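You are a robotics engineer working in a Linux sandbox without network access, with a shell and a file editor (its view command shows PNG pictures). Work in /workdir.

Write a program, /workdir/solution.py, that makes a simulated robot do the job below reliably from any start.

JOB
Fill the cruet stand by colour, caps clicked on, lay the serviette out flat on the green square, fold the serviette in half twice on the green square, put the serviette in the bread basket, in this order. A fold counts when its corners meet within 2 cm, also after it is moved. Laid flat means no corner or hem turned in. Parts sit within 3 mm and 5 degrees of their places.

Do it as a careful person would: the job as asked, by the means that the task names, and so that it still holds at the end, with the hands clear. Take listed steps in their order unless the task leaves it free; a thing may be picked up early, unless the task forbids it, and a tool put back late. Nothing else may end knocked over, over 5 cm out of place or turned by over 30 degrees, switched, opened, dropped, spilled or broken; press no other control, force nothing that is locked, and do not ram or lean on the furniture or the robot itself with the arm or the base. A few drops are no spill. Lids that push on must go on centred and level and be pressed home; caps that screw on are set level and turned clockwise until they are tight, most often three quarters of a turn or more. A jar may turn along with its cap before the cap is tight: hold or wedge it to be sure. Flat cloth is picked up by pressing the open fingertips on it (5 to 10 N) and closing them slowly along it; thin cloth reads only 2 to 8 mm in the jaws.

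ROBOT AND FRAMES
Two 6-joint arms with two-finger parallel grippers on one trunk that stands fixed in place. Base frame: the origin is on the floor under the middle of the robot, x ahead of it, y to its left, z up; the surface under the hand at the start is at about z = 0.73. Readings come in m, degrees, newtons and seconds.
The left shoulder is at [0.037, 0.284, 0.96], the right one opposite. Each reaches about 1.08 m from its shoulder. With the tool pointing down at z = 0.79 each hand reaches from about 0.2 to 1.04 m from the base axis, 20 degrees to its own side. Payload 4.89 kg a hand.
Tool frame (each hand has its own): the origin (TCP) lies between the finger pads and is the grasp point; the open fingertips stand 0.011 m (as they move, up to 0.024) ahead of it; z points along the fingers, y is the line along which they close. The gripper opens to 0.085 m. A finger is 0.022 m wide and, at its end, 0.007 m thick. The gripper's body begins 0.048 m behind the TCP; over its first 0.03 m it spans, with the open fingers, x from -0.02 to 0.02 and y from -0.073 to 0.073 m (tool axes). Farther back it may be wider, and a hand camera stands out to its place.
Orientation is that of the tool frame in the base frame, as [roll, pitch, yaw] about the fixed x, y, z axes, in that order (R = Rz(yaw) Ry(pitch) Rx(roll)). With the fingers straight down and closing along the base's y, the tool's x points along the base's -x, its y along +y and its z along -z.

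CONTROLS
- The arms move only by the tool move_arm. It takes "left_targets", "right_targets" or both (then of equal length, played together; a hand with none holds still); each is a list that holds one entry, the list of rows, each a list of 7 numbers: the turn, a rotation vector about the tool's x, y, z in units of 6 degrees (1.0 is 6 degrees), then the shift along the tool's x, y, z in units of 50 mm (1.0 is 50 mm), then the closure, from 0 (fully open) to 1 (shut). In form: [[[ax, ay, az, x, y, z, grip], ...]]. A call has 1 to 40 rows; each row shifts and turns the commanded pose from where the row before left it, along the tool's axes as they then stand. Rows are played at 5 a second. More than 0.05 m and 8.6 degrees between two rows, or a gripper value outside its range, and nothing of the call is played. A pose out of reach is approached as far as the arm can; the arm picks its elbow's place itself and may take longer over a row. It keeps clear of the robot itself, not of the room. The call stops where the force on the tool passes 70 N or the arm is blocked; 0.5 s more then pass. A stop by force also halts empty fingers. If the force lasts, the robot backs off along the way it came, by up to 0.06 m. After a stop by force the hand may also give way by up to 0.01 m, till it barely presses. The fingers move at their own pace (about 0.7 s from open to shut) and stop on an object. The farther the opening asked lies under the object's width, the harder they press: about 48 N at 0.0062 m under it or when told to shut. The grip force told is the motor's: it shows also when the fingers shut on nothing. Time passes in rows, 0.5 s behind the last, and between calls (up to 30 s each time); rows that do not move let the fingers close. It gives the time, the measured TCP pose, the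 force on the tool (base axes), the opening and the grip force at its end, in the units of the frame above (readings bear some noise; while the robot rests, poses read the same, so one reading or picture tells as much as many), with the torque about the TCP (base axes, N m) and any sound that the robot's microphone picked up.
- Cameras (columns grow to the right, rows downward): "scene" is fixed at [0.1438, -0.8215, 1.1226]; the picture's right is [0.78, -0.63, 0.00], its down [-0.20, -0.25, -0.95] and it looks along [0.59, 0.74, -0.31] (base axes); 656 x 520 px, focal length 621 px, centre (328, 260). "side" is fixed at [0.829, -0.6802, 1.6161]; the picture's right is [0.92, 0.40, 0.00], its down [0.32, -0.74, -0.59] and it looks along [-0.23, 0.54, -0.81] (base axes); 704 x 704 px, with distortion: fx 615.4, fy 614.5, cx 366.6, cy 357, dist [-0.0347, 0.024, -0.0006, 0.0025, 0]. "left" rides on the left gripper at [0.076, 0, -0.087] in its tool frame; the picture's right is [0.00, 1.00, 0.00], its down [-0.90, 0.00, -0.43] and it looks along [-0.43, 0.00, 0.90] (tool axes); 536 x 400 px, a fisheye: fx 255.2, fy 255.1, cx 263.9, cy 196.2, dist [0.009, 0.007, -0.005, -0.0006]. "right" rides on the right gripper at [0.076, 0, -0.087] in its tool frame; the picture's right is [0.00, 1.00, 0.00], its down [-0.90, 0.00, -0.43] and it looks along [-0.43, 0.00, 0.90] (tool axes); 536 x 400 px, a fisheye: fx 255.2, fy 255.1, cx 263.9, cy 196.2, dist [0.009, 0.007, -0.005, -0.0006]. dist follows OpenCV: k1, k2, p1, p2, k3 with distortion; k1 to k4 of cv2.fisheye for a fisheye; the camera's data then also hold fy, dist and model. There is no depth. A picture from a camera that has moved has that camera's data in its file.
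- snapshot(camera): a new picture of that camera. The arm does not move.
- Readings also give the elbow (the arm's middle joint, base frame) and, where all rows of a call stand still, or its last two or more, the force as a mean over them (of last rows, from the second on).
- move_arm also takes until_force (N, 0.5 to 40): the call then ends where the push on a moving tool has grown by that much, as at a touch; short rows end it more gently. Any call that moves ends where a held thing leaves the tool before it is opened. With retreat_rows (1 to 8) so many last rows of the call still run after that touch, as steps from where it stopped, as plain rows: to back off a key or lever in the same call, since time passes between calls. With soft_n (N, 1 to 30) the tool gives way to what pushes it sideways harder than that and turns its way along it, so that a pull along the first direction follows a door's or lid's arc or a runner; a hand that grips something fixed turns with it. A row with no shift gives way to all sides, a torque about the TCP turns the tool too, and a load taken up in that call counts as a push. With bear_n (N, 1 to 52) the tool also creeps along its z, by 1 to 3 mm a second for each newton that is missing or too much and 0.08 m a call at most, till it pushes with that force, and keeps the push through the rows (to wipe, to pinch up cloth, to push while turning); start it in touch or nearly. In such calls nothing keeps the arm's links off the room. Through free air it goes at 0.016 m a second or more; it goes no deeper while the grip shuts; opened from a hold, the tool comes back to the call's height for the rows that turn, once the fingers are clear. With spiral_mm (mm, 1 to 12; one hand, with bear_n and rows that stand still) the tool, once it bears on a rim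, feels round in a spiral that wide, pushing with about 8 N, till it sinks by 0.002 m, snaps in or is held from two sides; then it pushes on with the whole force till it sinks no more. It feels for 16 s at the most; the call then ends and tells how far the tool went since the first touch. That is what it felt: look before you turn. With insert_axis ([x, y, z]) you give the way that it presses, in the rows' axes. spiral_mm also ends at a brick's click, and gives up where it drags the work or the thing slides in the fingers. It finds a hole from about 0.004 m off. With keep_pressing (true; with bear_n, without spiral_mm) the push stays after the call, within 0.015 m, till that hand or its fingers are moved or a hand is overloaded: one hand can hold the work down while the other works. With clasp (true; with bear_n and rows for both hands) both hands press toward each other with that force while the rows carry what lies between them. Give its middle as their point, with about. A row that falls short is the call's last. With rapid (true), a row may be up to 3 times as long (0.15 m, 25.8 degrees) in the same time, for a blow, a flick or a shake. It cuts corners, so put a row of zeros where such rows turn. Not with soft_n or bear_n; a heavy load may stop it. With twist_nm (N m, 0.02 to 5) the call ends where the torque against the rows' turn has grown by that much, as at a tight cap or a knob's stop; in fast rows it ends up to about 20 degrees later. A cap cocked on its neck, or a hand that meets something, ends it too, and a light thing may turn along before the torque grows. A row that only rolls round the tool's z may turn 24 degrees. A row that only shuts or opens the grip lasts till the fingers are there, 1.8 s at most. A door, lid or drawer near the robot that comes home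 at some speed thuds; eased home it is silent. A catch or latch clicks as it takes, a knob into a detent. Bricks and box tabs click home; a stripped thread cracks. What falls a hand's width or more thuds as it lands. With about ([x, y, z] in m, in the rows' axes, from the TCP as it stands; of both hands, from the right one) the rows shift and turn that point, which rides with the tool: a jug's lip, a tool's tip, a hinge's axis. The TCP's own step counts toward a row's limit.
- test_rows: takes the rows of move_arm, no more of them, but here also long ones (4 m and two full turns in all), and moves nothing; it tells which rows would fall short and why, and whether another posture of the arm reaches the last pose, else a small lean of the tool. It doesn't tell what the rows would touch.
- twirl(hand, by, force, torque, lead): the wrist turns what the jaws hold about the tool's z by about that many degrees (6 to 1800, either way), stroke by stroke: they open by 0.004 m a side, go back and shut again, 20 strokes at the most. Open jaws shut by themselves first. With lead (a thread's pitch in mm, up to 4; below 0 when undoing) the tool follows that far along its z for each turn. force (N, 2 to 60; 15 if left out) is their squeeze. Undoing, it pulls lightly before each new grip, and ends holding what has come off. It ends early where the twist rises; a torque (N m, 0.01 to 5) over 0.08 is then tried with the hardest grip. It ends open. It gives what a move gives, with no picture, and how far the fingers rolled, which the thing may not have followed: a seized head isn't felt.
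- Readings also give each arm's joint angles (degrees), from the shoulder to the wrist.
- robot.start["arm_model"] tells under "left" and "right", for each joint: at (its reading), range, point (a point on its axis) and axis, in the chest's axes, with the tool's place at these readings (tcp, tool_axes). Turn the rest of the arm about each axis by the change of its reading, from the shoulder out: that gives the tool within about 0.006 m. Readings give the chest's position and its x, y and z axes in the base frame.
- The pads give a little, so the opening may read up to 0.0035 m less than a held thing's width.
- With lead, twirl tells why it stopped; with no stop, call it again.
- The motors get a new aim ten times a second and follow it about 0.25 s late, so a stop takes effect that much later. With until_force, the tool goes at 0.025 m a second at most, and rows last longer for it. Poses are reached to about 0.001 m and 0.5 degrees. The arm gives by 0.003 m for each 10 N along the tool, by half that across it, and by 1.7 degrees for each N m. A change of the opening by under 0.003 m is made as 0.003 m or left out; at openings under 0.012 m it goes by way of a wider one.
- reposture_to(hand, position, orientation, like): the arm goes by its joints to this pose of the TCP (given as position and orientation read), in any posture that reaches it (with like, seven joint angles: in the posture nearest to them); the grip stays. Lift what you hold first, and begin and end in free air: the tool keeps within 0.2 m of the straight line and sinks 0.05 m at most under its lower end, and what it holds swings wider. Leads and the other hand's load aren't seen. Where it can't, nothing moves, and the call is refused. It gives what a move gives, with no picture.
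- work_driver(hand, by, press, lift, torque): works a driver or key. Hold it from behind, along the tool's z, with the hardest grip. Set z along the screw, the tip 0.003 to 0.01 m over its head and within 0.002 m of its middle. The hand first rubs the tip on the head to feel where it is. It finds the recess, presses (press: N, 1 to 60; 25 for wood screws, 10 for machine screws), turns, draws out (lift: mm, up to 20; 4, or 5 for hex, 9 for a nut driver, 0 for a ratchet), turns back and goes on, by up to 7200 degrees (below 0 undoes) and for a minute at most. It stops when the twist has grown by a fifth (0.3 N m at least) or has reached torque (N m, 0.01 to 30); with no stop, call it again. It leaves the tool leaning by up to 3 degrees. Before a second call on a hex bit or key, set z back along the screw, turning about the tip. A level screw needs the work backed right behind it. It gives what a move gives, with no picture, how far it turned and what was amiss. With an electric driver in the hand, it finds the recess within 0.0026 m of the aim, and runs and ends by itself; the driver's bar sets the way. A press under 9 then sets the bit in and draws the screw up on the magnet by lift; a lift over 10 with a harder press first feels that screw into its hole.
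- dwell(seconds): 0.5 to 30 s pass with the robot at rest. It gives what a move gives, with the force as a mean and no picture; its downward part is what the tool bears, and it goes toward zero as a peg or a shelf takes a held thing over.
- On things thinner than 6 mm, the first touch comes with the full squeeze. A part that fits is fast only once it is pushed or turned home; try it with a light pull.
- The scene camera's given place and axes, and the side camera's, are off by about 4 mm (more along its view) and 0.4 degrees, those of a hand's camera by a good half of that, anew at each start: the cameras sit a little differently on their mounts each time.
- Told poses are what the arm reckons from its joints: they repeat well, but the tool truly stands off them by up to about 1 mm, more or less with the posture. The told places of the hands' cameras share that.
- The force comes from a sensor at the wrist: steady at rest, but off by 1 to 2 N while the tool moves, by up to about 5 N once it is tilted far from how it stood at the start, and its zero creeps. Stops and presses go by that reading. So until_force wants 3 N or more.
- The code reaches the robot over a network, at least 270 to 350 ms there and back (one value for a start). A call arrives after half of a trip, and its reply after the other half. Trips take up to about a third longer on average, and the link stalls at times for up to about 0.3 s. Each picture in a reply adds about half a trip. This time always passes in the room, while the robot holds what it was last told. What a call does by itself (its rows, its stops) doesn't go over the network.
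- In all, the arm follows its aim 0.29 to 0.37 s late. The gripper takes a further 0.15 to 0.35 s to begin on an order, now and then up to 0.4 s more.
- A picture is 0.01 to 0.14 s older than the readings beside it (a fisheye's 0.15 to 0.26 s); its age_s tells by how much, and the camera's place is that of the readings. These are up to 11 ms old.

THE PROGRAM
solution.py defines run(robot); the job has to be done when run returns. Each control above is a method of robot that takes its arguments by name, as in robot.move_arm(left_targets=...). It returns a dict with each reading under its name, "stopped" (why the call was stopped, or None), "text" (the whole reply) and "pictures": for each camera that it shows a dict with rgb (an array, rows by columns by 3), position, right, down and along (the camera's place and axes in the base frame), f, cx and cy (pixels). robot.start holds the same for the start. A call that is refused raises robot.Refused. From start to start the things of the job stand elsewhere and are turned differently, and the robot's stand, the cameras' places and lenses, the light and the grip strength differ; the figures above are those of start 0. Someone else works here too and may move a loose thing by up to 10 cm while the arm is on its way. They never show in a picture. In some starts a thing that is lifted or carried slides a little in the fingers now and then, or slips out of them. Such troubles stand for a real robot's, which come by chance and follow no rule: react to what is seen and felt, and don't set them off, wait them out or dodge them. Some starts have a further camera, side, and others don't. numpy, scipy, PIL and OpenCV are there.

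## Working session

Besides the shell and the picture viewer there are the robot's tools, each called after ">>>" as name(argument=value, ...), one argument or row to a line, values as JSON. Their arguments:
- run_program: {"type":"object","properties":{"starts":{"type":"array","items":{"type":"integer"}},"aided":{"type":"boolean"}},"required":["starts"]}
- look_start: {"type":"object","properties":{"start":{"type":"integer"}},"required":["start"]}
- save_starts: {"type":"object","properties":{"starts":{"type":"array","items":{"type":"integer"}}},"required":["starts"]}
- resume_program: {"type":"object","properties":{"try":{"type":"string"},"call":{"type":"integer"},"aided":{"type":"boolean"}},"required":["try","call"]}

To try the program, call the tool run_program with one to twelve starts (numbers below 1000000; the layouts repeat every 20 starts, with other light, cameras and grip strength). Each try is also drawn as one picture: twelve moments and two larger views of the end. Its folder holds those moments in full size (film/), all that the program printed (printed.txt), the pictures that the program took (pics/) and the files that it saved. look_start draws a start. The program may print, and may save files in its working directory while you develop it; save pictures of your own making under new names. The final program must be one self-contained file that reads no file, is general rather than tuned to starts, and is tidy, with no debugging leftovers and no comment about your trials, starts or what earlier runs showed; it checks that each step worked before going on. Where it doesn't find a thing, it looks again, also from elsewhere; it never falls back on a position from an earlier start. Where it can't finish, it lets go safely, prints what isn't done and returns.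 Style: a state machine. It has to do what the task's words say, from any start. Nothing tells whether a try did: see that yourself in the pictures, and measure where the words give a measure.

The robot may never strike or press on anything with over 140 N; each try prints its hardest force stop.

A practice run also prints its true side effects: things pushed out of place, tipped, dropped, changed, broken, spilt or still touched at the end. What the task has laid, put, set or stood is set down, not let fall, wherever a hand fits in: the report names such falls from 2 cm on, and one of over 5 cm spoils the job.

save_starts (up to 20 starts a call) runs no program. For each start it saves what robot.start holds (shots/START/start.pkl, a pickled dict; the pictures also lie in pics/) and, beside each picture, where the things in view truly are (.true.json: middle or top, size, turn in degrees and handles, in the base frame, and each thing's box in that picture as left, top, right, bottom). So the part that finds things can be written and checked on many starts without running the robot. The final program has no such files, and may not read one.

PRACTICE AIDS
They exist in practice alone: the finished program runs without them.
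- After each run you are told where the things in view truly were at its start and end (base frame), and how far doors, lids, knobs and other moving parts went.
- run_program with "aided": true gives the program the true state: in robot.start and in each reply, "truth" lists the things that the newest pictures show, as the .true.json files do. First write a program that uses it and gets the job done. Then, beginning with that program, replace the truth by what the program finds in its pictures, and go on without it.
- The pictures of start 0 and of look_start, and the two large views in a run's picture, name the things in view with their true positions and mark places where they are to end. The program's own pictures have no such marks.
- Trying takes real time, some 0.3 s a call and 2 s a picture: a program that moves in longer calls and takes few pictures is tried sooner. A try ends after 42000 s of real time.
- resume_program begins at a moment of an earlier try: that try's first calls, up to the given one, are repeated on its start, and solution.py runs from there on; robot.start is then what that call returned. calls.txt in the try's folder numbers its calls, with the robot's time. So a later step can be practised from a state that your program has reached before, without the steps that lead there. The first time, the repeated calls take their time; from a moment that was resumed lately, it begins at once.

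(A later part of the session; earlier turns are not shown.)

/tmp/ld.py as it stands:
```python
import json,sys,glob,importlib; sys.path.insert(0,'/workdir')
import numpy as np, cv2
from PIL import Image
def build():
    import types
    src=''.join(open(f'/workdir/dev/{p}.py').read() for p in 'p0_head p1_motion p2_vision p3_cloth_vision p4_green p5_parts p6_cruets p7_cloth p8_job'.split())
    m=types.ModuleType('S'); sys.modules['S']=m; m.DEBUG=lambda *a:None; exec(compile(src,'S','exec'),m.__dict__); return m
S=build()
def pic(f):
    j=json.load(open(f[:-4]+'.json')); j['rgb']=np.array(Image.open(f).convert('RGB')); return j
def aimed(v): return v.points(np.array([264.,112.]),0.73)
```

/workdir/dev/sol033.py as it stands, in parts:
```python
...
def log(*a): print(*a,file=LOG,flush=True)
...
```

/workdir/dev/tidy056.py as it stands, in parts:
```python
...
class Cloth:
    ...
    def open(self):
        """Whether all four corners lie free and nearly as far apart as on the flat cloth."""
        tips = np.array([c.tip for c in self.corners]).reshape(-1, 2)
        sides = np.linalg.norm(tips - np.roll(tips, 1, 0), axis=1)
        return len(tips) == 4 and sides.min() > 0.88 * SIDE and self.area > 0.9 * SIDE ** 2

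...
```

```bash
cd /workdir; cp dev/tidy056.py solution.py; python - <<'E'
import re,numpy as np
L=open('/workdir/runs/057_start255/log.txt').read().split('\n')
for l in L:
    F=[np.linalg.norm(eval(x)) for x in re.findall(r'F(\[.*?\])',l)]
    if F and max(F)>16: print(round(max(F)),l[:230])
E
echo; python - <<'E'
for d in ('056_start255','057_start255'):
    L=[l.split() for l in open(f'/workdir/runs/{d}/calls.txt') if l[0].isdigit()]; t=0; out=''
    for n,c,_,name in L:
        out+= ('%.1f '%(float(c)-t) if name=='move_arm' else f'[{n}] ' if name=='snapshot' else '' if name=='test_rows' else name); t=float(c)
    print(d,out[out.index('[',330):],'\n')
E
```

```text
26 #88 t935 c207.4 mv {'bear_n': 30}  R[0.5824, -0.2762, 0.8536] F[-2.3, -2.1, 25.4] w0.0255 heard: snap
50 #93 t985 c217.7 mv {'bear_n': 50}  R[0.583, -0.2759, 0.8704] F[-8.9, -2.5, 49.1] w0.0
26 #105 t1111 c241.4 mv {'bear_n': 30}  R[0.5859, -0.342, 0.8531] F[-3.2, -0.9, 25.6] w0.026 heard: snap
50 #110 t1164 c251.7 mv {'bear_n': 50}  R[0.587, -0.3413, 0.8702] F[-6.0, -0.4, 49.3] w0.0
25 #122 t1281 c275.0 mv {'bear_n': 30}  R[0.5889, -0.4052, 0.8085] F[-3.3, -0.1, 25.2] w0.0311 heard: snap
51 #127 t1329 c285.2 mv {'bear_n': 50}  R[0.5893, -0.4052, 0.8249] F[-8.7, 0.6, 50.5] w0.0
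28 #140 t1462 c313.8 mv {'bear_n': 30}  R[0.5926, -0.4659, 0.8112] F[-3.6, 0.9, 28.0] w0.0319 heard: snap
50 #145 t1506 c324.5 mv {'bear_n': 50}  R[0.5923, -0.4655, 0.8249] F[-7.5, 1.4, 49.7] w0.0

056_start255 [80] 2.3 2.0 3.6 [84] 2.5 [86] 2.1 2.8 2.6 2.1 1.4 1.9 2.5 2.3 1.7 3.0 [97] 2.4 1.8 3.1 [101] 2.3 [103] 2.1 2.8 2.7 2.3 1.4 1.9 2.5 2.3 1.6 2.7 [114] 2.3 2.5 2.9 [118] 2.6 [120] 2.1 2.8 2.7 2.0 1.4 2.0 2.4 2.2 1.6 3.7 [131] 2.3 1.9 5.1 [135] 2.5 [137] 2.3 2.8 2.7 2.6 1.5 1.9 2.5 2.3 1.6 4.1 [148] 3.3 4.6 [151] 2.8 [153] 3.6 1.5 1.9 3.4 1.4 3.2 [160] 3.1 [162] 5.1 1.5 1.8 3.3 1.8 3.3 4.2 1.7 4.8 1.9 2.8 1.7 5.3 5.4 [178] 4.3 1.4 1.9 6.7 1.4 4.7 3.2 [187] 4.8 1.5 1.8 1.9 4.2 2.4 4.9 1.2 1.9 1.4 5.0 3.5 [201] 4.6 1.5 1.8 1.9 1.8 2.7 2.3 4.4 1.3 2.1 1.9 1.4 5.7 3.4 [217] 5.0 1.5 1.8 3.7 1.4 6.6 3.2 [226] 4.4 1.4 1.9 1.8 3.4 1.5 4.7 3.4 [249] 5.6 2.4 2.0 2.5 1.7 5.7 1.3 2.3 2.4 4.7 6.4 [263] 4.4 1.4 1.9 5.3 1.5 5.5 3.2 [316] 5.1 1.5 2.0 1.8 2.5 1.5 5.0 3.3 [325] 5.8 2.5 2.0 1.9 1.9 5.7 1.2 2.3 2.7 5.0 6.5 [339] 3.7 3.3 [342] 3.4 4.2 1.4 2.0 5.0 1.5 3.4 [352] 3.7 5.2 2.4 2.5 1.9 6.6 [359] 3.1 6.6 1.6 2.5 3.2 [365] 3.8  

057_start255 [80] 2.3 2.3 3.6 [84] 2.6 [86] 2.1 2.8 2.7 2.0 1.5 1.9 2.6 2.3 1.7 3.1 [97] 2.3 2.5 3.1 [101] 2.3 [103] 2.0 2.8 2.7 2.1 1.4 2.0 2.5 2.3 1.6 2.8 [114] 2.3 2.5 2.9 [118] 2.5 [120] 2.0 2.8 2.7 2.0 1.5 1.8 2.7 2.2 1.7 3.7 [131] 2.3 2.0 5.1 [135] 2.5 [137] 2.1 2.2 3.0 2.7 2.4 1.4 2.0 2.7 2.2 1.7 4.0 [149] 3.1 4.7 [152] 2.8 [154] 3.6 1.4 1.9 3.6 1.5 3.2 [161] 2.9 [163] 3.9 1.5 1.9 3.2 1.9 3.2 1.7 1.9 1.2 4.0 2.7 [176] 2.7 [178] 3.9 1.4 1.9 3.2 1.9 3.2 4.7 2.1 4.9 1.8 2.9 1.7 4.9 3.3 [194] 5.1 1.5 1.8 1.9 1.8 5.1 2.3 4.2 1.3 1.8 1.5 5.1 3.4 [209] 5.1 1.4 1.9 3.6 1.5 6.5 3.2 [218] 4.5 1.4 1.9 1.8 1.9 1.8 1.5 4.6 3.5 [229] 4.5 1.4 1.8 1.9 2.6 1.5 4.6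 3.5 [252] 5.6 2.5 2.3 1.9 1.7 5.6 1.2 2.4 2.5 4.6 6.5 [266] 4.5 1.5 1.8 5.2 1.5 6.1 3.3 [318] 5.3 1.5 1.8 1.8 2.5 1.5 5.0 3.4 [327] 5.7 2.5 2.0 1.9 1.6 5.7 1.2 2.3 2.6 5.1 6.4 [341] 3.8 3.2 [344] 3.3 4.2 1.5 1.9 4.8 1.4 3.3 [354] 3.5 5.5 2.5 2.4 1.8 6.9 [361] 3.1 6.4 1.7 2.5 4.1 [367] 4.6  
```

```bash
cd /workdir; cmp solution.py dev/tidy056.py && echo same; wc solution.py; ls dev; grep -n "hangs_well\|to_edge\|OVERHANG" solution.py
```

```text
same
  2231  13466 114295 solution.py
base.py
cam.py
cd.py
chk.sh
data.py
e1.py
e10.py
e11.py
e12.py
e13.py
e14.py
e15.py
e16.py
e17.py
e18.py
e19.py
e2.py
e20.py
e21.py
e22.py
e23.py
e24.py
e25.py
e26.py
e27.py
e28.py
e29.py
e3.py
e30.py
e31.py
e32.py
e33.py
e34.py
e4.py
e5.py
e6.py
e7.py
e8.py
e9.py
fake.py
fake2.py
final.sh
lab.py
lab2.py
lab3.py
lab4.py
lab5.py
lab6.py
lab7.py
looks.py
mk.sh
mk5.sh
mkmounts.py
mounts.py
mounts033.py
old2_p3.py
old2_p7.py
old3_p3.py
old4_p3.py
old_p1.py
old_p7.py
p0_head.py
p1_motion.py
p2_vision.py
p3_cloth_vision.py
p4_green.py
p5_parts.py
p5a_parts.py
p6_cruets.py
p7_033.py
p7_045.py
p7_cloth.py
p7_old.py
p8_job.py
replay.py
res.py
res0.py
sh.py
show.py
signed.py
sol033.py
spy.py
sub.py
sumry.py
t_corner.py
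t_fold.py
tidy050.py
tidy054.py
tidy056.py
v050
v054
v056
v9.py
variants.py
1842:OVERHANG = 0.023            # so far the cloth stands out over the table's edge to be taken by its faces
1909:            ideal = lambda lane: [{h: np.array([self.bench.edge - OVERHANG + run, lane + SIGN[h] * half]) for h in HANDS}
1933:    def to_edge(self, cloth, layers):
1934:        self.slide_end(self.ends(cloth)[0], -1, self.bench.edge - OVERHANG, self.lane(layers), 0.04)
1940:    def hangs_well(self, cloth, layers):
1945:                and all(abs(self.bench.edge - near[h][0] - OVERHANG) < 0.009 for h in HANDS)
2018:    def corners_to_edge(self, cloth):
2025:        goal = green.point(self.bench.edge - OVERHANG + self.size / 2, aside)
2036:        return corner if square and abs(self.bench.edge - corner[0] - OVERHANG - 0.002) < 0.009 else None
2162:                return self.corners_to_edge if folder.loose_corner(cloth) is None else self.put_in_basket
2165:            return self.turn_half if abs(folder.askew(cloth)) > 25 else self.bring_to_edge
2168:            return self.bring_to_edge
2182:    def bring_to_edge(self):
2183:        self.folder.to_edge(self.cloth, self.layers)
2184:        return self.fold if self.folder.hangs_well(self.look_at_cloth(), self.layers) else self.draw_back
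2199:    def corners_to_edge(self):
2200:        self.folder.corners_to_edge(self.cloth)
```

```bash
cd /workdir; sed -n 1830,2231p solution.py
```

```text
                arms.move({hand: arms.aim[hand].spread(PINCH).raised(0.03)})
                if keepers:
                    arms.park(hand)
        for hand in keepers:
            try:
                self.sweep(hand, float(np.clip(arms.aim[hand].yaw, -90, 90)))
            except Slipped:
                arms.move({hand: arms.aim[hand].spread(PINCH)})


# ---------------------------------------------------------------- folding the serviette

OVERHANG = 0.023            # so far the cloth stands out over the table's edge to be taken by its faces
CLEARANCE = 0.016           # from the table's edge to the middle of a fingertip that passes it
BITE = 0.021                # how far in from the cloth's side the fingertips take it
FOLD_OPENING, CARRY_OPENING = 0.06, 0.075
SPARES = (0.008, 0.004, 0.0)
SLANTS = ((12, 12, 15), (12, 20, 15), (12, 12, 7), (6, 20, 15))     # left and right hand at the edge, right hand at the end


class Turnover:
    """The way of a hand that takes a near corner at the table's edge and turns it over onto the far one.

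    crease is the side on which the cloth is already folded: 1 left, -1 right, 0 none."""

    def __init__(self, bench, hand, near, far, crease, slants):
        side, green = SIGN[hand], bench.green
        beyond, inward, high = (-0.009, 0.003, 0.072) if crease else (-0.003, 0.005, 0.06)
        start = np.array([bench.edge - CLEARANCE, near[1] - side * BITE])
        end = far + (start - near) * [-1, 1] + [beyond, 0.004 * crease - side * inward]
        first, last = (slants[0], 15) if hand == "left" else slants[1:]

        def scoop(share):
            turned = np.clip((share - 0.05) / 0.85, 0, 1)
            way = green.turn - side * (90 - first + turned * (first + last))
            return Scoop(green.point(*(start + share * (end - start))), way, side * 180 * turned, 52 - 2 * turned)

        run, self.low, self.rise = end[0] - start[0], 0.013, 0.024 if crease == side else 0.012
        self.first, self.last = scoop(0), scoop(1)
        self.arc = [self.first.pose(self.low, back=-0.003)] + [scoop(share).pose(height) for share, height in (
            (0.05, 0.028), (high / run, high), (0.5, high), (1 - 0.8 * (high - self.low) / run, high), (1, self.low))]

    def track(self, nearer):
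        """All its poses, moved so much nearer to the robot."""
        return [pose.shifted(at((-nearer, 0), 0)) for pose in self.first.entry(FOLD_OPENING) + self.arc]


class Folder:
    """Folds the flat cloth from the table's edge and carries it to the basket; places are in the green square's axes."""

    def __init__(self, bench):
        self.bench, self.arms, self.fingers = bench, bench.arms, bench.fingers
        self.lanes = {}
        self.loose = 0.0        # the bearing from the folded cloth's middle to its loose hems or corners
        self.size = SIDE / 2    # the side of the cloth when folded twice

    def ends(self, cloth):
        """The near and far corners; those that hang over the edge are reckoned from the far ones."""
        green = self.bench.green
        near, far = ({h: green.local(pair[h]) for h in HANDS} for pair in cloth.ends(green.turn))
        if self.bench.overhangs(cloth):
            near = {h: far[h] + SIDE * unit(near[h] - far[h]) for h in HANDS}
        return near, far

    def plan_fold(self, near, far, layers, spares=SPARES):
        """The hands' ways for a fold, with as much room to spare towards the robot as can be had; or None."""
        crease = 0 if layers == 1 else 1 if self.loose < 45 else -1
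        for spare, slants in itertools.product(spares, SLANTS):
            turns = {h: Turnover(self.bench, h, near[h], far[h], crease, slants) for h in HANDS}
            if all(self.fingers.can_follow({h: turn.track(nearer) for h, turn in turns.items()}) for nearer in (spare, 0)):
                return turns
        return None

    def lane(self, layers):
        """Where across the green square both arms can best fold a cloth of so many layers."""
        if layers not in self.lanes:
            green, half = self.bench.green, SIDE / 2 / layers
            room = green.size[1] / 2 - half - 0.008
            lanes = np.linspace(-room, room, 7 * layers)
            ideal = lambda lane: [{h: np.array([self.bench.edge - OVERHANG + run, lane + SIGN[h] * half]) for h in HANDS}
                                  for run in (0, SIDE)]
            for spare in SPARES:
                good = [lane for lane in lanes if self.plan_fold(*ideal(lane), layers, [spare])]
                if good:
                    break
            else:
                raise Stuck("the arms can't reach round the table's edge")
            self.lanes[layers] = np.mean(good)
        return self.lanes[layers]

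    def slide_end(self, pair, outward, along, aside, inset):
        """Presses the cloth just inside a pair of corners and draws that end out to a place."""
        green, line = self.bench.green, pair["left"] - pair["right"]
        half = np.linalg.norm(line) / 2 - 0.02
        crowd = np.clip((0.2 - 2 * half) * 200, 0, 20)
        tracks = {}
        for h in HANDS:
            start = pair[h] + outward * inset * across(unit(line)) - SIGN[h] * 0.02 * unit(line)
            spots = [green.point(*start), green.point(along - outward * inset, aside + SIGN[h] * half)]
            tracks[h] = self.fingers.track(h, spots, green.turn, -SIGN[h] * crowd * green.axes[1])
        self.fingers.slide(tracks)
        self.bench.where = green.point(along - outward * SIDE / 2, aside)

    def to_edge(self, cloth, layers):
        self.slide_end(self.ends(cloth)[0], -1, self.bench.edge - OVERHANG, self.lane(layers), 0.04)

    def draw_back(self, cloth):
        far = self.ends(cloth)[1]
        self.slide_end(far, 1, SIDE / 2 - 0.01, (far["left"][1] + far["right"][1]) / 2, 0.025)

    def hangs_well(self, cloth, layers):
        """Whether the cloth lies square to the table's edge and stands out over it as it should."""
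        near, far = self.ends(cloth)
        return (cloth.roughness() < 0.014
                and all(abs(gap(*pair.values()) - SIDE / layers) < 0.014 for pair in (near, far))
                and all(abs(self.bench.edge - near[h][0] - OVERHANG) < 0.009 for h in HANDS)
                and all(abs(near[h][1] - far[h][1]) < 0.02 for h in HANDS))

    def fold(self, cloth, layers):
        """Takes both near corners by their faces and lays them on the far ones."""
        arms, fingers = self.arms, self.fingers
        near, far = self.ends(cloth)
        turns = self.plan_fold(near, far, layers)
        if not turns:
            raise Slipped
        firsts, arcs = {h: turn.first for h, turn in turns.items()}, {h: turn.arc for h, turn in turns.items()}
        fingers.scoop(firsts, FOLD_OPENING)
        try:
            fingers.carry({h: arc[:2] for h, arc in arcs.items()}, 0.015)
            fingers.carry({h: arc[2:] for h, arc in arcs.items()}, 0.022)
        except Slipped:
            gone = int(np.argmin([np.linalg.norm(pose.p - arms.aim["left"].p) for pose in arcs["left"]]))
            if gone < len(arcs["left"]) - 1:
                arms.move({h: arcs[h][:max(gone, 1)][::-1] + [firsts[h].pose(0.001)] for h in HANDS}, 0.022)
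                fingers.unscoop(firsts, FOLD_OPENING)
                raise
        arms.move({h: arc[-1] for h, arc in arcs.items()}, 0.01)
        lasts, rises = {h: turn.last for h, turn in turns.items()}, {h: turn.rise for h, turn in turns.items()}
        fingers.release(lasts, turns["left"].low, rises)
        self.loose = 0.0 if layers == 1 else self.loose / 2
        self.bench.where = self.bench.green.point(*(far["left"] + far["right"]) / 2 - [SIDE / 4, 0])

    def askew(self, cloth):
        """The turn that would bring the halved cloth's loose hems to the right or, if they are near it, to the left."""
        box = cloth.box()
        self.loose = wrap(self.loose + wrap(box.turn + 90 * np.argmin(box.size) - self.bench.green.turn - self.loose, 180))
        turn = wrap(-90 - self.loose)
        return turn if abs(turn) < 120 else wrap(turn, 180)

    def turn_half(self, cloth):
        """Turns the halved cloth end on to the robot, with a fingertip near each of the two corners that lead."""
        green, turn = self.bench.green, 0.85 * self.askew(cloth)
        box = cloth.box().facing(green.turn + self.loose)
        arm = (box.size / 2 - 0.022) * [-np.sign(turn), 1] @ box.axes
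        arm = arm * np.sign(arm @ heading(green.turn + 90 - turn / 2))
        shares = np.linspace(0, 1, 8)
        offsets = np.array([(np.linalg.norm(arm) + 0.0015 * s) * heading(bearing(arm) + s * turn) for s in shares])
        for aside in self.lane(2) - np.arange(0, 0.16, 0.05):
            goal = green.point(-0.04, aside)
            middles = box.centre + np.outer(shares, goal - box.centre)
            tracks = {h: self.fingers.track(h, middles + SIGN[h] * offsets, -30 - 15 * SIGN[h] + (shares - 1) * turn)
                      for h in HANDS}
            if self.fingers.can_follow(tracks):
                self.fingers.slide(tracks)
                self.loose, self.bench.where = self.loose + turn, goal
                return
        raise Stuck("the arms can't turn the folded serviette")

    def quarter(self, cloth):
        """The square of the cloth that is folded twice, described so that its loose corners are near right."""
        green, box = self.bench.green, cloth.box()
        if self.bench.overhangs(cloth):
            box = box.facing(green.turn)
            box = Square(box.point((box.size[0] - self.size) / 2, 0), box.turn, (self.size, box.size[1]))
        box = box.facing(green.turn + self.loose + 135)
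        self.loose = box.turn - green.turn - 135
        if not self.bench.overhangs(cloth):
            self.size = box.size[0]
        return box

    def keeps_shape(self, cloth):
        """Whether the cloth that was folded twice is still a square of its size."""
        return cloth.roughness() < 0.02 and np.abs(self.quarter(cloth).size - 0.152).max() < 0.018

    def corner_scoop(self, aside):
        green = self.bench.green
        return Scoop(green.point(self.bench.edge - CLEARANCE, aside + BITE + 0.006), green.turn + 75, -180)

    def corners_to_edge(self, cloth):
        """Turns and slides the folded cloth under the open fingers, so that its loose corners stand out over the edge."""
        green, box = self.bench.green, self.quarter(cloth)
        turn = 1.08 * np.clip(wrap(green.turn - box.turn), -95, 95)
        asides = green.local(box.centre)[1] + np.array([0, -0.03, 0.03, -0.06, 0.06, -0.1, 0.1])
        reached = lambda corner: self.fingers.can_follow({"right": self.corner_scoop(corner).entry(CARRY_OPENING)})
        aside = next((a for a in asides if all(reached(a - SIDE / 4 + off) for off in (-0.015, 0.015))), asides[0])
        goal = green.point(self.bench.edge - OVERHANG + self.size / 2, aside)
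        pose = lambda xy, yaw: self.fingers.pose("left", xy, 0, green.turn + yaw, opening=FULL_OPEN, level=True)
        halfway = (box.centre + goal) / 2
        self.fingers.slide({"left": [pose(box.centre, -turn / 2), pose(halfway, turn / 2), pose(goal, turn / 2)]})
        self.loose, self.bench.where = self.loose + turn, goal

    def loose_corner(self, cloth):
        """The loose corners' place if they stand out over the edge as they should, else None."""
        green, box = self.bench.green, self.quarter(cloth)
        corner = green.local(box.point(*-box.size / 2))
        square = abs(wrap(box.turn - green.turn)) < 10
        return corner if square and abs(self.bench.edge - corner[0] - OVERHANG - 0.002) < 0.009 else None

    def into_basket(self, corner):
        """Takes all four corners at once and draws the cloth over the basket's rim, so that it lands flat."""
        bench, arms, fingers, green = self.bench, self.arms, self.fingers, self.bench.green
        grip = self.corner_scoop(corner[1])
        arms.park("left")
        fingers.scoop({"right": grip}, CARRY_OPENING)
        lifted = lambda by, height: Scoop(grip.spot + by @ green.axes, green.turn + 70, -180, 48).pose(height)
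        lookout = fingers.pose("right", bench.basket.point(0.06, 0.28), 0.25, green.turn - 15)
        fingers.carry({"right": [grip.pose(0.03), lifted((0.04, 0.03), 0.15), lifted((0.08, 0), 0.24), lookout]}, 0.03)
        seen = basket_in(bench.eyes.take("right"), bench.basket.centre)
        if seen and gap(seen.centre, bench.basket.centre) > 0.015:
            bench.basket = seen
        basket, bench.where = bench.basket, bench.basket.centre
        scoops = [(Scoop(basket.point(along, aside), basket.turn + way, -180, 48), height) for along, aside, way, height in (
            (0.087, 0.179, 70, 0.23), (0.062, 0.135, 70, 0.17), (0.017, 0.057, 85, 0.11), (-0.02, -0.008, 97, 0.063),
            (-0.041, -0.043, 100, 0.039))]
        poses = [scoop.pose(height) for scoop, height in scoops]
        fingers.carry({"right": poses[:1]}, 0.03)
        if arms.move({"right": poses[1:]}, 0.013) and np.linalg.norm(arms.aim["right"].p - poses[-1].p) > 0.02:
            raise Slipped
        fingers.release({"right": scoops[-1][0]}, scoops[-1][1], {"right": 0.012})


# ---------------------------------------------------------------- the job

MOST_TRIES = 8
MOST_CLOTH_LOOKS = 100
CLOTH_STAGES = ((1, "laid flat on the green square"), (2, "folded once"), (4, "folded twice"), (np.inf, "in the basket"))


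class Job:
    """The state machine: each state does one thing and returns the next state, or None at the end."""

    def __init__(self, robot):
        self.arms = Arms(robot)
        self.eyes = Eyes(self.arms)
        self.bench = Bench(self.arms, self.eyes)
        self.cruets, self.spreader, self.folder = Cruets(self.bench), Spreader(self.bench), Folder(self.bench)
        self.part = self.cloth = None
        self.looks = 0
        self.layers = 0         # 1 once the cloth lay flat on the green square, then 2 and 4

    def survey(self):
        self.bench.find_green()
        self.bench.feel_edge()
        return self.find_stand

    def find_stand(self):
        self.bench.find_basket()
        self.cruets.find_stand()
        return self.take_stock

    def take_stock(self):
        self.cruets.take_stock()
        return self.pick_part

    def pick_part(self):
        cruets = self.cruets
        if not cruets.missing():
            return self.check_stand
        self.part = cruets.missing()[0]
        if len(cruets.tried[self.part]) >= MOST_TRIES:
            raise Stuck(f"the {self.part} won't go into its place")
        if self.part not in cruets.loose:
            return self.search_part
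        return self.place_part if cruets.pick(self.part) else self.take_stock

    def search_part(self):
        lying = self.cruets.search(self.part)
        if lying:
            return self.turn_upright(1) if self.cruets.pick_lying(self.part, *lying) else self.take_stock
        if self.part not in self.cruets.loose:
            raise Stuck(f"the {self.part} is not to be seen on the table")
        return self.pick_part

    def turn_over(self):
        return self.turn_upright(2)

    def turn_upright(self, quarters):
        try:
            self.cruets.turn_upright(self.part, quarters)
        except Slipped:
            self.cruets.let_go(self.part)
            return self.take_stock
        return self.pick_part

    def place_part(self):
        try:
            if not self.cruets.place(self.part):
                return self.turn_over
        except Slipped:
            return self.put_back
        return self.press_cap if self.part.name == "cap" else self.pick_part

    def press_cap(self):
        if -0.004 < self.cruets.press_home(self.part) < 0.001:
            return self.pick_part
        self.cruets.take_off(self.part)
        return self.put_back

    def put_back(self):
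        self.cruets.put_back(self.part)
        return self.find_stand

    def check_stand(self):
        return self.pick_part if self.cruets.astray() else self.check_cloth

    def look_at_cloth(self):
        self.looks += 1
        if self.looks > MOST_CLOTH_LOOKS:
            raise Stuck("the serviette didn't come right")
        self.cloth = self.bench.look(CLOSE_HEIGHT if self.layers == 4 else LOOK_HEIGHT)
        return self.cloth

    def check_cloth(self):
        """Looks at the cloth and picks the step that it is ready for."""
        bench, folder, cloth = self.bench, self.folder, self.look_at_cloth()
        if self.layers == 2 and cloth.folded(4):
            self.layers = 4
            bench.find_basket()
        if self.layers == 4 and folder.keeps_shape(cloth):
            if bench.in_basket(cloth):
                return None
            if bench.hand_for(cloth.centre) == "left":
                return self.corners_to_edge if folder.loose_corner(cloth) is None else self.put_in_basket
        if self.layers in (1, 2) and cloth.folded(2):
            self.layers = 2
            return self.turn_half if abs(folder.askew(cloth)) > 25 else self.bring_to_edge
        if cloth.flat(0.006 + 0.0006 * min(self.spreader.steps.count("square up"), 10)) and bench.on_green(cloth):
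            self.layers = 1
            return self.bring_to_edge
        if self.layers:
            self.layers = 0
            self.spreader.start_afresh()
        return self.spread

    def spread(self):
        self.spreader.step(self.cloth)
        return self.check_cloth

    def turn_half(self):
        self.folder.turn_half(self.cloth)
        return self.check_cloth

    def bring_to_edge(self):
        self.folder.to_edge(self.cloth, self.layers)
        return self.fold if self.folder.hangs_well(self.look_at_cloth(), self.layers) else self.draw_back

    def draw_back(self):
        if self.bench.overhangs(self.cloth):
            self.folder.draw_back(self.cloth)
        return self.check_cloth

    def fold(self):
        try:
            self.folder.fold(self.cloth, self.layers)
        except Slipped:
            self.look_at_cloth()
            return self.draw_back
        return self.check_cloth

    def corners_to_edge(self):
        self.folder.corners_to_edge(self.cloth)
        return self.check_cloth

    def put_in_basket(self):
        try:
            self.folder.into_basket(self.folder.loose_corner(self.cloth))
        except Slipped:
            self.spreader.set_down()
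        return self.check_cloth

    def give_up(self, reason):
        """Sets down what the hands hold and tells what is left to do."""
        left = [f"the {part} is not in its place" for part in self.cruets.missing()]
        left += [f"the serviette is not {stage}" for layers, stage in CLOTH_STAGES if self.layers < layers]
        print(f"Stopped, as {reason}. Not done: {'; '.join(left)}.")
        if self.cruets.missing() and self.part in self.cruets.loose and self.cruets.holds(self.part):
            self.cruets.put_back(self.part)
        elif not self.cruets.missing() and any(map(self.bench.fingers.holds, HANDS)):
            self.spreader.set_down()


def run(robot):
    job = Job(robot)
    state = job.survey
    try:
        while state:
            state = state()
        print("Done: the stand is filled and the folded serviette lies in the basket.")
    except (Stuck, robot.Refused) as reason:
        job.give_up(reason)
    for hand in HANDS:
        job.arms.park(hand)
```

```bash
cd /workdir; cat dev/final.sh; echo ----; cat dev/replay.py; echo ----; cat dev/res.py; echo ----; cat dev/mk.sh; ls; ls tries | tail -20; cat /tmp/ver.py
```

```text
#!/bin/bash
cd /workdir; cat dev/p0_head.py dev/p1_motion.py dev/p2_vision.py dev/p3_cloth_vision.py dev/p4_green.py dev/p5_parts.py dev/p6_cruets.py dev/p7_cloth.py dev/p8_job.py | grep -v DEBUG | python -c "
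import sys,re; s=sys.stdin.read(); s=re.sub(r'\n{4,}','\n\n\n',s); s=re.sub(r'(?<!\n)\n\n(# -----)',r'\n\n\n\1',s); print(s.rstrip())" > solution.py
----
"""Offline: rebuilds the looks of a run from its saved pictures."""
import sys,re,ast,glob; sys.path.insert(0,'/workdir/dev'); sys.path.insert(0,'/workdir')
from cam import *
import solution as S
def arr(l): return np.array(ast.literal_eval(l[l.index('[['):l.index(']]')+2]))
def looks(run,s,stereo=True):
    d=f'/workdir/runs/{run}_start{s}'; L=open(d+'/log.txt').read().split('\n'); pics=[f for f in sorted(glob.glob(d+'/pics/*.png')) if not f.split('/')[-1].startswith('000')]
    g=[l for l in L if l.startswith('GREEN')][0]; mount=np.array(g[g.rindex('[')+1:g.rindex(']')].split(),float)
    k=0; recent=[]
    for i,l in enumerate(L):
        if ' snapshot ' in l: recent.append(pics[k]); k+=1
        if l.startswith('DO'): recent=[]
        if l.startswith('LOOK') and L[i+1].startswith('TRUE') and recent[-1].endswith('left.png'):
            C=arr(L[i+1]); views=[S.View(loadpic(f),mount) for f in recent[-2:]]; c=(C[:,:2].min(0)+C[:,:2].max(0))/2
            two=len(views)==2 and abs(views[1].eye[1]-views[0].eye[1]-0.14)<0.05 and abs(views[1].eye[0]-views[0].eye[0])<0.03 or len(views)==2 and abs(views[1].eye[2]-views[0].eye[2])>0.01 and 0
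            cl=S.Cloth(S.Plan(views[0],c,0.32),S.Plan(views[1],c,0.32) if stereo else None) if two else S.Cloth(S.Plan(views[-1],c,0.32))
            nxt=[x[3:] for x in L[i:] if x.startswith('DO')]
            yield int(l.split()[1]),l.split()[2],cl,C,float(L[i+1].split()[1]),(nxt[0] if nxt else '-')
----
def setup(robot):
    r=Spy(robot); job=Job(r); b=job.bench
    rep=r.snapshot(camera='scene')
    m=next((v for k,v in MOUNTS.items() if gap(k,r.truth['cruet stand']['centre'])<0.002),None)
    if m: job.eyes.mount={h:np.array(m[h]) for h in HANDS}
    else: say('no mount')
    b.green=Square(r.truth['green square']['top'][:2],0,(0.38,0.38)); b.edge=-0.23
    if 'basket' in r.truth: b.basket=Square(r.truth['basket']['top'][:2],0,(0.2,0.2))
    b.where=np.array(r.truth['serviette']['centre'][:2]); job.cruets.home={p:None for p in PARTS}
    return r,job
def state(r,tag,cam='scene'):
    if cam: r.snapshot(camera=cam)
    C=np.array(r.truth['serviette']['own_corners']); d=lambda i,j:round(np.linalg.norm(C[i]-C[j])*1e3)
    say(tag,'#%d'%r.n,corners(r),[d(i,i-1) for i in range(4)],d(0,2),d(1,3))

def ear(r):
    C=np.array(r.truth['serviette']['own_corners'])[:,:2]
    c=min(range(4),key=lambda c:gap(C[c],C[(c+1)%4])+gap(C[c],C[c-1])+gap(C[c],C[c-2]))
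    ideal=C[(c+1)%4]+C[c-1]-C[c-2]; out=unit(across(C[(c+1)%4]-C[c-1])); out*=np.sign(out@(ideal-C[c-2]))
    return c,ideal,out,C[c]
def two(job,spots,hold,force,step=0.006,yaw=None):
    F,arms=job.bench.fingers,job.arms; w='left' if (spots[0]-hold)@[0.3,1]>0 else 'right'
    yaw=wrap(bearing(spots[-1]-spots[0])-90,180) if yaw is None else yaw
    tracks={w:F.track(w,spots,yaw),other(w):F.track(other(w),[hold]*len(spots),0)}
    if F.approach({h:t[0] for h,t in tracks.items()}):
        F.press(tracks,force)
        arms.move({h:[p.raised(arms.aim[h].p[2]-t[0].p[2]) for p in t[1:]] for h,t in tracks.items()},step,bear_n=force)
        arms.rise(tracks,0.04,0.02)
def flip(job,cl,inset=None):
    S,arms,F=job.spreader,job.arms,job.bench.fingers
    grips,drifts,lay=S.plan_lift(cl.hems()); F.approach(grips)
    for h in HANDS: F.pinch(h,grips[h],drift=drifts[h])
    b=-round(lay.trail[0]); lay=Lay(F,lay.green,lay.green.point(0.02*b,lay.centre[1]-lay.green.centre[1]),b,lay.yaws)
    F.carry(lay.lift({h: arms.aim[h] for h in HANDS}), 0.035)
    arms.move(lay.top(SIDE - 0.02), 0.005, until_force=3)
    F.carry(lay.down(gap(arms.measured("left").tip, arms.measured("right").tip) - 0.005), 0.03)
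    return lay
def one(job,spots,force,yaw,step=0.004):
    F,arms=job.bench.fingers,job.arms; w='left'
    tracks={w:F.track(w,spots,yaw)}
    if F.approach({h:t[0] for h,t in tracks.items()}):
        F.press(tracks,force)
        arms.move({h:[p.raised(arms.aim[h].p[2]-t[0].p[2]) for p in t[1:]] for h,t in tracks.items()},step,bear_n=force)
        arms.rise(tracks,0.04,0.02)
def closeup(job,r,xy,yaw,c=None):
    F,arms=job.bench.fingers,job.arms; arms.park('right')
    arms.move({'left':arms.over('left',F.pose('left',xy,0.03,yaw,opening=FULL_OPEN))}); v=job.eyes.take('left')
    closeup.k=getattr(closeup,'k',0)+1
    im=cv2.resize(np.ascontiguousarray(v.picture['rgb'][120:290,170:360,::-1]),None,fx=3,fy=3,interpolation=cv2.INTER_CUBIC)
    cv2.imwrite(f'close_{closeup.k:02d}.png',im)
def geometry(r,c):
    C=np.array(r.truth['serviette']['own_corners'])[:,:2]
    ideal=C[(c+1)%4]+C[c-1]-C[c-2]; out=unit(ideal-C[c-2]); return ideal,out,C[c]
def stump_of(cl,near,out):
    o=cl.outline[np.linalg.norm(cl.outline-near,axis=1)<0.08]; s=o[np.argmax(o@out)]
    return cl.points[((s-cl.points)@out<0.006)&(np.linalg.norm(cl.points-s,axis=1)<0.06)].mean(0)+0.003*out
def strip(job,r,stump,out,behind=0.044,w=0.032,peek=True):
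    F,arms,b=job.bench.fingers,job.arms,job.bench; green=b.green; spot=stump-behind*out
    turn=wrap(green.turn+180-bearing(out)); shares=np.linspace(0,1,2+int(abs(turn)/25)); pivot,radius=green.point(0.01,0),0.17
    arc=[pivot+radius*heading(bearing(out)+s*turn) for s in shares[1:]]; first,last=yaws_for(turn)
    track=F.track('left',[spot]+arc+[green.point(b.edge+0.009,0)],list(first+shares*turn)+[last])
    F.approach({'left':track[0]}); F.press(['left'],6)
    arms.move({'left':[p.raised(arms.aim['left'].p[2]-track[0].p[2]) for p in track[1:]]},0.02,bear_n=6)
    if peek: state(r,'at edge')
    aim=arms.aim['left']; a=green.axes[0]
    arms.move({'left':[replace(aim.spread(w*k/6).shifted(at(-a*w/2*k/6,0)),yaw=aim.yaw+k%2) for k in (1,2,3,4,5,6,6)]})
    if peek: state(r,'opened')
    arms.move({'left':arms.aim['left'].shifted(at(0.07*a,0))},0.005,bear_n=8)
    arms.rise(['left'],0.04,0.02); b.where=green.centre
def strip(job,r,stump,out,behind=0.040,w=0.028,lean=13,over=0.031):
    F,arms,b=job.bench.fingers,job.arms,job.bench; green=b.green; spot=stump-behind*out
    turn=wrap(green.turn+180-bearing(out)); shares=np.linspace(0,1,2+int(abs(turn)/25)); pivot,radius=green.point(0.01,0),0.17
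    arc=[pivot+radius*heading(bearing(out)+s*turn) for s in shares[1:]]; first,last=yaws_for(turn)
    def P(xy,s,lean=lean):
        way=heading(bearing(out)+s*turn); return F.pose('left',xy+(w/2+0.004)*way,0,first+s*turn,lean*way,w)
    track=[P(xy,s) for xy,s in zip([spot]+arc+[green.point(b.edge+behind-over,0)],list(shares)+[1])]
    F.approach({'left':track[0]}); F.press(['left'],6); dz=arms.aim['left'].p[2]-track[0].p[2]
    arms.move({'left':[p.raised(dz) for p in track[1:]]},0.02,bear_n=6)
    state(r,'at edge')
    for run in (0.02,0.06):
        arms.move({'left':P(green.point(b.edge+behind-over+run,0),1).raised(dz)},0.005,bear_n=6); state(r,'back %g'%run)
    arms.move({'left':P(green.point(b.edge+behind-over+run,0),1,0).raised(dz)},0.005,rows=3,bear_n=6)
    arms.rise(['left'],0.04,0.02); b.where=green.centre
def to_edge(job,stump,out,depth):
    F,b=job.bench.fingers,job.bench; green=b.green; spot=stump-(depth+0.018)*out
    turn=wrap(green.turn+180-bearing(out)); shares=np.linspace(0,1,2+int(abs(turn)/25)); pivot,radius=green.point(0.05,-0.05),0.19
    arc=[pivot+radius*heading(bearing(out)+s*turn) for s in shares[1:]]; first,last=yaws_for(turn)
    F.slide({'left':F.track('left',[spot]+arc+[green.point(b.edge+0.009,-0.05)],list(first+shares*turn)+[last])},0.02)
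    b.where=green.point(b.edge+0.15,-0.05)
def strip(job,r,cl,depth):
    F,arms,b=job.bench.fingers,job.arms,job.bench; green=b.green
    loc=green.local(cl.points); y=loc[loc[:,0]<b.edge+0.012,1].mean(); far=green.local(cl.core(0.025)); far=far[np.argmax(far[:,0]-np.abs(far[:,1]-y))]
    over=depth+0.009; run=over+0.025; x=b.edge-over+0.008; say('y',y,'far',far)
    hold=F.track('left',[green.point(*far),green.point(far[0]+run,far[1])],0)
    top=[F.pose('right',green.point(x+d,y),0.0045,0) for d in (0.04,0,run,run-0.008)]
    say(F.can_follow({'left':[hold[0]]*2+hold[1:],'right':top[:3]}))
    F.approach({'left':hold[0],'right':top[0]}); F.press(['left'],7)
    arms.move({'right':top[:2]},0.01); state(r,'ceiling')
    dz=arms.aim['left'].p[2]-hold[0].p[2]
    arms.move({'left':hold[1].raised(dz),'right':top[2]},0.006); state(r,'pulled')
    arms.move({'right':top[3]}); F.press(['right'],8)
    arms.rise(HANDS,0.04,0.02); b.where=b.where+run*green.axes[0]
----
#!/bin/bash
cd /workdir; cat dev/p0_head.py dev/p1_motion.py dev/p2_vision.py dev/p3_cloth_vision.py dev/p4_green.py dev/p5_parts.py dev/p6_cruets.py dev/p7_cloth.py dev/p8_job.py dev/spy.py "$@" > solution.py
__pycache__
dev
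pics
runs
shots
solution.py
start0
from ld import *
import os
run=sys.argv[1]; rows=[]
for s in map(int,sys.argv[2:]):
    d=f'/workdir/runs/{run}_start{s}'; T={}
    for f in glob.glob(f'/workdir/shots/{s%20}/pics/*.true.json'):
        j=json.load(open(f)); j=j if isinstance(j,list) else j.get('things',j)
        for t in j: T[t['name']]=t
    G=np.array(T['green square']['top'][:2]); green=S.Square(G,0,(0.38,0.38))
    fs=sorted(glob.glob(d+'/pics/*_left.png')+glob.glob(d+'/pics/*_right.png'),key=lambda f:int(os.path.basename(f).split('_')[0]))
    L=[]
    for f in fs[::-1]:
        v=S.View(pic(f))
        if v.eye[2]<1.03 or ('right' in f and f!=fs[-1]): continue
        xy=aimed(v); pl=S.Plan(v,xy,0.32); c=S.Cloth(pl,pl.xy[...,0]>G[0]-0.224)
        if c.found: L.append((f,pl,c))
        if c.found and c.flat(0.012) and green.outside(c.outline).max()<0.003: break
    L=L[::-1]; flat=L[0]; f2=next(x for x in L if x[2].folded(2)); f4=next(x for x in L if x[2].folded(4)); out=[]; tiles=[]
    for f,pl,c in (flat,f2,f4,L[-1]):
        out.append('%s %s edge %+.0f'%(os.path.basename(f)[:-4],(c.box().size*1e3).round().astype(int).tolist(),1e3*green.outside(c.outline).max()))
        t=pl.rgb.clip(0,255).astype(np.uint8); m=((G if f!=fs[-1] else c.centre)-pl.origin)/pl.cell; m=np.clip(m.astype(int)-210,0,220); t=t[m[0]:m[0]+420,m[1]:m[1]+420].copy()
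        if f==flat[0]: cv2.putText(t,str(s),(5,410),0,1.2,(0,0,255),3)
        tiles.append(cv2.resize(t,None,fx=0.52,fy=0.52,interpolation=cv2.INTER_AREA))
    print(s,' | '.join(out)); rows.append(np.hstack(tiles))
Image.fromarray(np.vstack([np.hstack(rows[i:i+2]) for i in range(0,len(rows),2)])).save('/tmp/a.png')ls: cannot access 'tries': No such file or directory
```

```bash
cd /workdir; cat dev/spy.py; ls runs | tail -16; ls runs/056_start247 runs/057*; wc -l runs/056_start247/calls.txt; cut -c1-150 runs/056_start247/calls.txt | tail -230 | head -120
```

```text
import time
LOG=open('log.txt','w')
def log(*a): print(*a,file=LOG,flush=True)
def say(*a): print(*a,flush=True); log(*a)
class Spy:
    """Development wrapper: logs every call and keeps the newest truth."""
    def __init__(s,robot):
        s.r=robot; s.start=robot.start; s.Refused=robot.Refused; s.n=0; s.truth={}; s.note(robot.start); s.t0=time.time(); s.clock=robot.start['clock']
    def note(s,rep):
        for t in rep.get('truth') or []: s.truth[t['name']]=t
    def __getattr__(s,name):
        def f(**k):
            rep=getattr(s.r,name)(**k); s.last=rep; s.n+=1; s.note(rep); c=rep.get('clock',s.clock)
            opts={a:b for a,b in k.items() if not a.endswith('_targets')}
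            st=(rep.get('stopped') or '').replace('the force on the tool changed by as much as was asked; the commanded pose now lies on the row\'s line, as far along as the tool got','touch')
            log(f"#{s.n} t{time.time()-s.t0:.0f} c{c:.1f} {name if name!='move_arm' else 'mv'} {opts or ''} {st}",
              *[f"{h[0].upper()}{rep[h+'_position']} F{rep[h+'_ft_force']} w{rep[h+'_grip_width']}" for h in('left','right') if h+'_targets' in k and h+'_position' in rep],
              *[l for l in rep['text'].split('\n') if not l.startswith(('clock','left_','right_','left joints','right joints','chest','stopped','taken'))])
            s.clock=c
            return rep
        return f
055_start236
055_start240
055_start241
056_start244
056_start245
056_start246
056_start247
056_start248
056_start249
056_start250
056_start251
056_start252
056_start253
056_start254
056_start255
057_start255
runs/056_start247:
calls.txt
film
film.png
pics
printed.txt
solution.py

runs/057_start255:
calls.txt
film
film.png
log.txt
pics
printed.txt
solution.py
570 runs/056_start247/calls.txt
341 716.9 s move_arm
342 720.1 s move_arm
343 720.5 s snapshot
344 725.8 s move_arm
345 727.2 s move_arm
346 728.9 s move_arm
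347 730.7 s move_arm
348 733.3 s move_arm
349 734.7 s move_arm
350 739.9 s move_arm
351 742.8 s move_arm
352 743.2 s snapshot
353 748.3 s move_arm
354 749.7 s move_arm
355 751.4 s move_arm
356 753.2 s move_arm
357 755.8 s move_arm
358 757.2 s move_arm
359 761.9 s move_arm
360 765.1 s move_arm
361 765.5 s snapshot
362 770.9 s move_arm
363 772.2 s move_arm
364 773.9 s move_arm
365 776.5 s move_arm
366 778.1 s move_arm
367 783.9 s move_arm
368 786.8 s move_arm
369 787.2 s snapshot
370 792.2 s move_arm
371 793.6 s move_arm
372 795.4 s move_arm
373 798.0 s move_arm
374 799.3 s move_arm
375 804.1 s move_arm
376 807.2 s move_arm
377 807.6 s snapshot
378 813.0 s move_arm
379 814.3 s move_arm
380 816.1 s move_arm
381 818.7 s move_arm
382 820.3 s move_arm
383 825.4 s move_arm
384 828.4 s move_arm
385 828.8 s snapshot
386 833.8 s move_arm
387 835.2 s move_arm
388 836.9 s move_arm
389 839.5 s move_arm
390 840.9 s move_arm
391 845.6 s move_arm
392 848.8 s move_arm
393 849.2 s snapshot
394 854.5 s move_arm
395 855.9 s move_arm
396 857.7 s move_arm
397 860.3 s move_arm
398 861.7 s move_arm
399 867.5 s move_arm
400 870.4 s move_arm
401 870.8 s snapshot
402 875.9 s move_arm
403 877.3 s move_arm
404 879.0 s move_arm
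405 880.8 s move_arm
406 883.3 s move_arm
407 884.8 s move_arm
408 889.6 s move_arm
409 892.9 s move_arm
410 893.2 s snapshot
411 898.5 s move_arm
412 899.9 s move_arm
413 901.6 s move_arm
414 903.4 s move_arm
415 905.9 s move_arm
416 907.5 s move_arm
417 912.6 s move_arm
418 915.5 s move_arm
419 915.9 s snapshot
420 921.0 s move_arm
421 922.4 s move_arm
422 924.2 s move_arm
423 925.9 s move_arm
424 928.5 s move_arm
425 929.9 s move_arm
426 934.6 s move_arm
427 937.8 s move_arm
428 938.1 s snapshot
429 943.4 s move_arm
430 944.8 s move_arm
431 946.6 s move_arm
432 948.3 s move_arm
433 950.9 s move_arm
434 952.5 s move_arm
435 958.3 s move_arm
436 961.3 s move_arm
437 961.6 s snapshot
438 966.8 s move_arm
439 968.2 s move_arm
440 970.0 s move_arm
441 971.7 s move_arm
442 974.3 s move_arm
443 975.9 s move_arm
444 980.6 s move_arm
445 983.8 s move_arm
446 984.1 s snapshot
447 989.4 s move_arm
448 990.7 s move_arm
449 992.5 s move_arm
450 994.3 s move_arm
451 996.8 s move_arm
452 998.6 s move_arm
453 1003.7 s move_arm
454 1006.7 s move_arm
455 1007.0 s snapshot
456 1012.1 s move_arm
457 1013.6 s move_arm
458 1015.3 s move_arm
459 1018.0 s move_arm
460 1019.3 s move_arm
```

```bash
cd /workdir; tail -30 runs/057_start255/solution.py; grep -n DEBUG dev/p8_job.py dev/p7_cloth.py | cut -c1-220; cat dev/sub.py; grep -n "class Folder" dev/p*.py
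```

```text
    def note(s,rep):
        for t in rep.get('truth') or []: s.truth[t['name']]=t
    def __getattr__(s,name):
        def f(**k):
            rep=getattr(s.r,name)(**k); s.last=rep; s.n+=1; s.note(rep); c=rep.get('clock',s.clock)
            opts={a:b for a,b in k.items() if not a.endswith('_targets')}
            st=(rep.get('stopped') or '').replace('the force on the tool changed by as much as was asked; the commanded pose now lies on the row\'s line, as far along as the tool got','touch')
            log(f"#{s.n} t{time.time()-s.t0:.0f} c{c:.1f} {name if name!='move_arm' else 'mv'} {opts or ''} {st}",
              *[f"{h[0].upper()}{rep[h+'_position']} F{rep[h+'_ft_force']} w{rep[h+'_grip_width']}" for h in('left','right') if h+'_targets' in k and h+'_position' in rep],
              *[l for l in rep['text'].split('\n') if not l.startswith(('clock','left_','right_','left joints','right joints','chest','stopped','taken'))])
            s.clock=c
            return rep
        return f

_run=run
class Found(BaseException): pass
def run(robot):
    r=Spy(robot); mv=r.move_arm; seen=[0]
    def move(**k):
        rep=mv(**k)
        if 'stops so far' in rep['text']:
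            seen[0]+=1
            if seen[0]==1:
                import traceback; log(''.join(traceback.format_stack()[-7:])); log(rep['text'])
                for c in ('scene','left','right'): r.snapshot(camera=c)
            if seen[0]>3: raise Found
        return rep
    r.move_arm=move
    try: _run(r)
    except Found: print('stop found')
dev/p7_cloth.py:526:                    DEBUG("PAIR", *[(round(c.match, 2), c.tip.round(3).tolist()) for c in corners.values()], beyond)
def sub(f,*pairs):
    s=open('/workdir/dev/'+f).read()
    for a,b in pairs:
        if isinstance(a,tuple): i=s.index(a[0]); j=s.index(a[1],i) if a[1] else len(s); s=s[:i]+b+s[j:]
        else: assert a in s,a; s=s.replace(a,b)
    open('/workdir/dev/'+f,'w').write(s)
dev/p7_033.py:496:class Folder:
dev/p7_045.py:568:class Folder:
dev/p7_cloth.py:604:class Folder:
```

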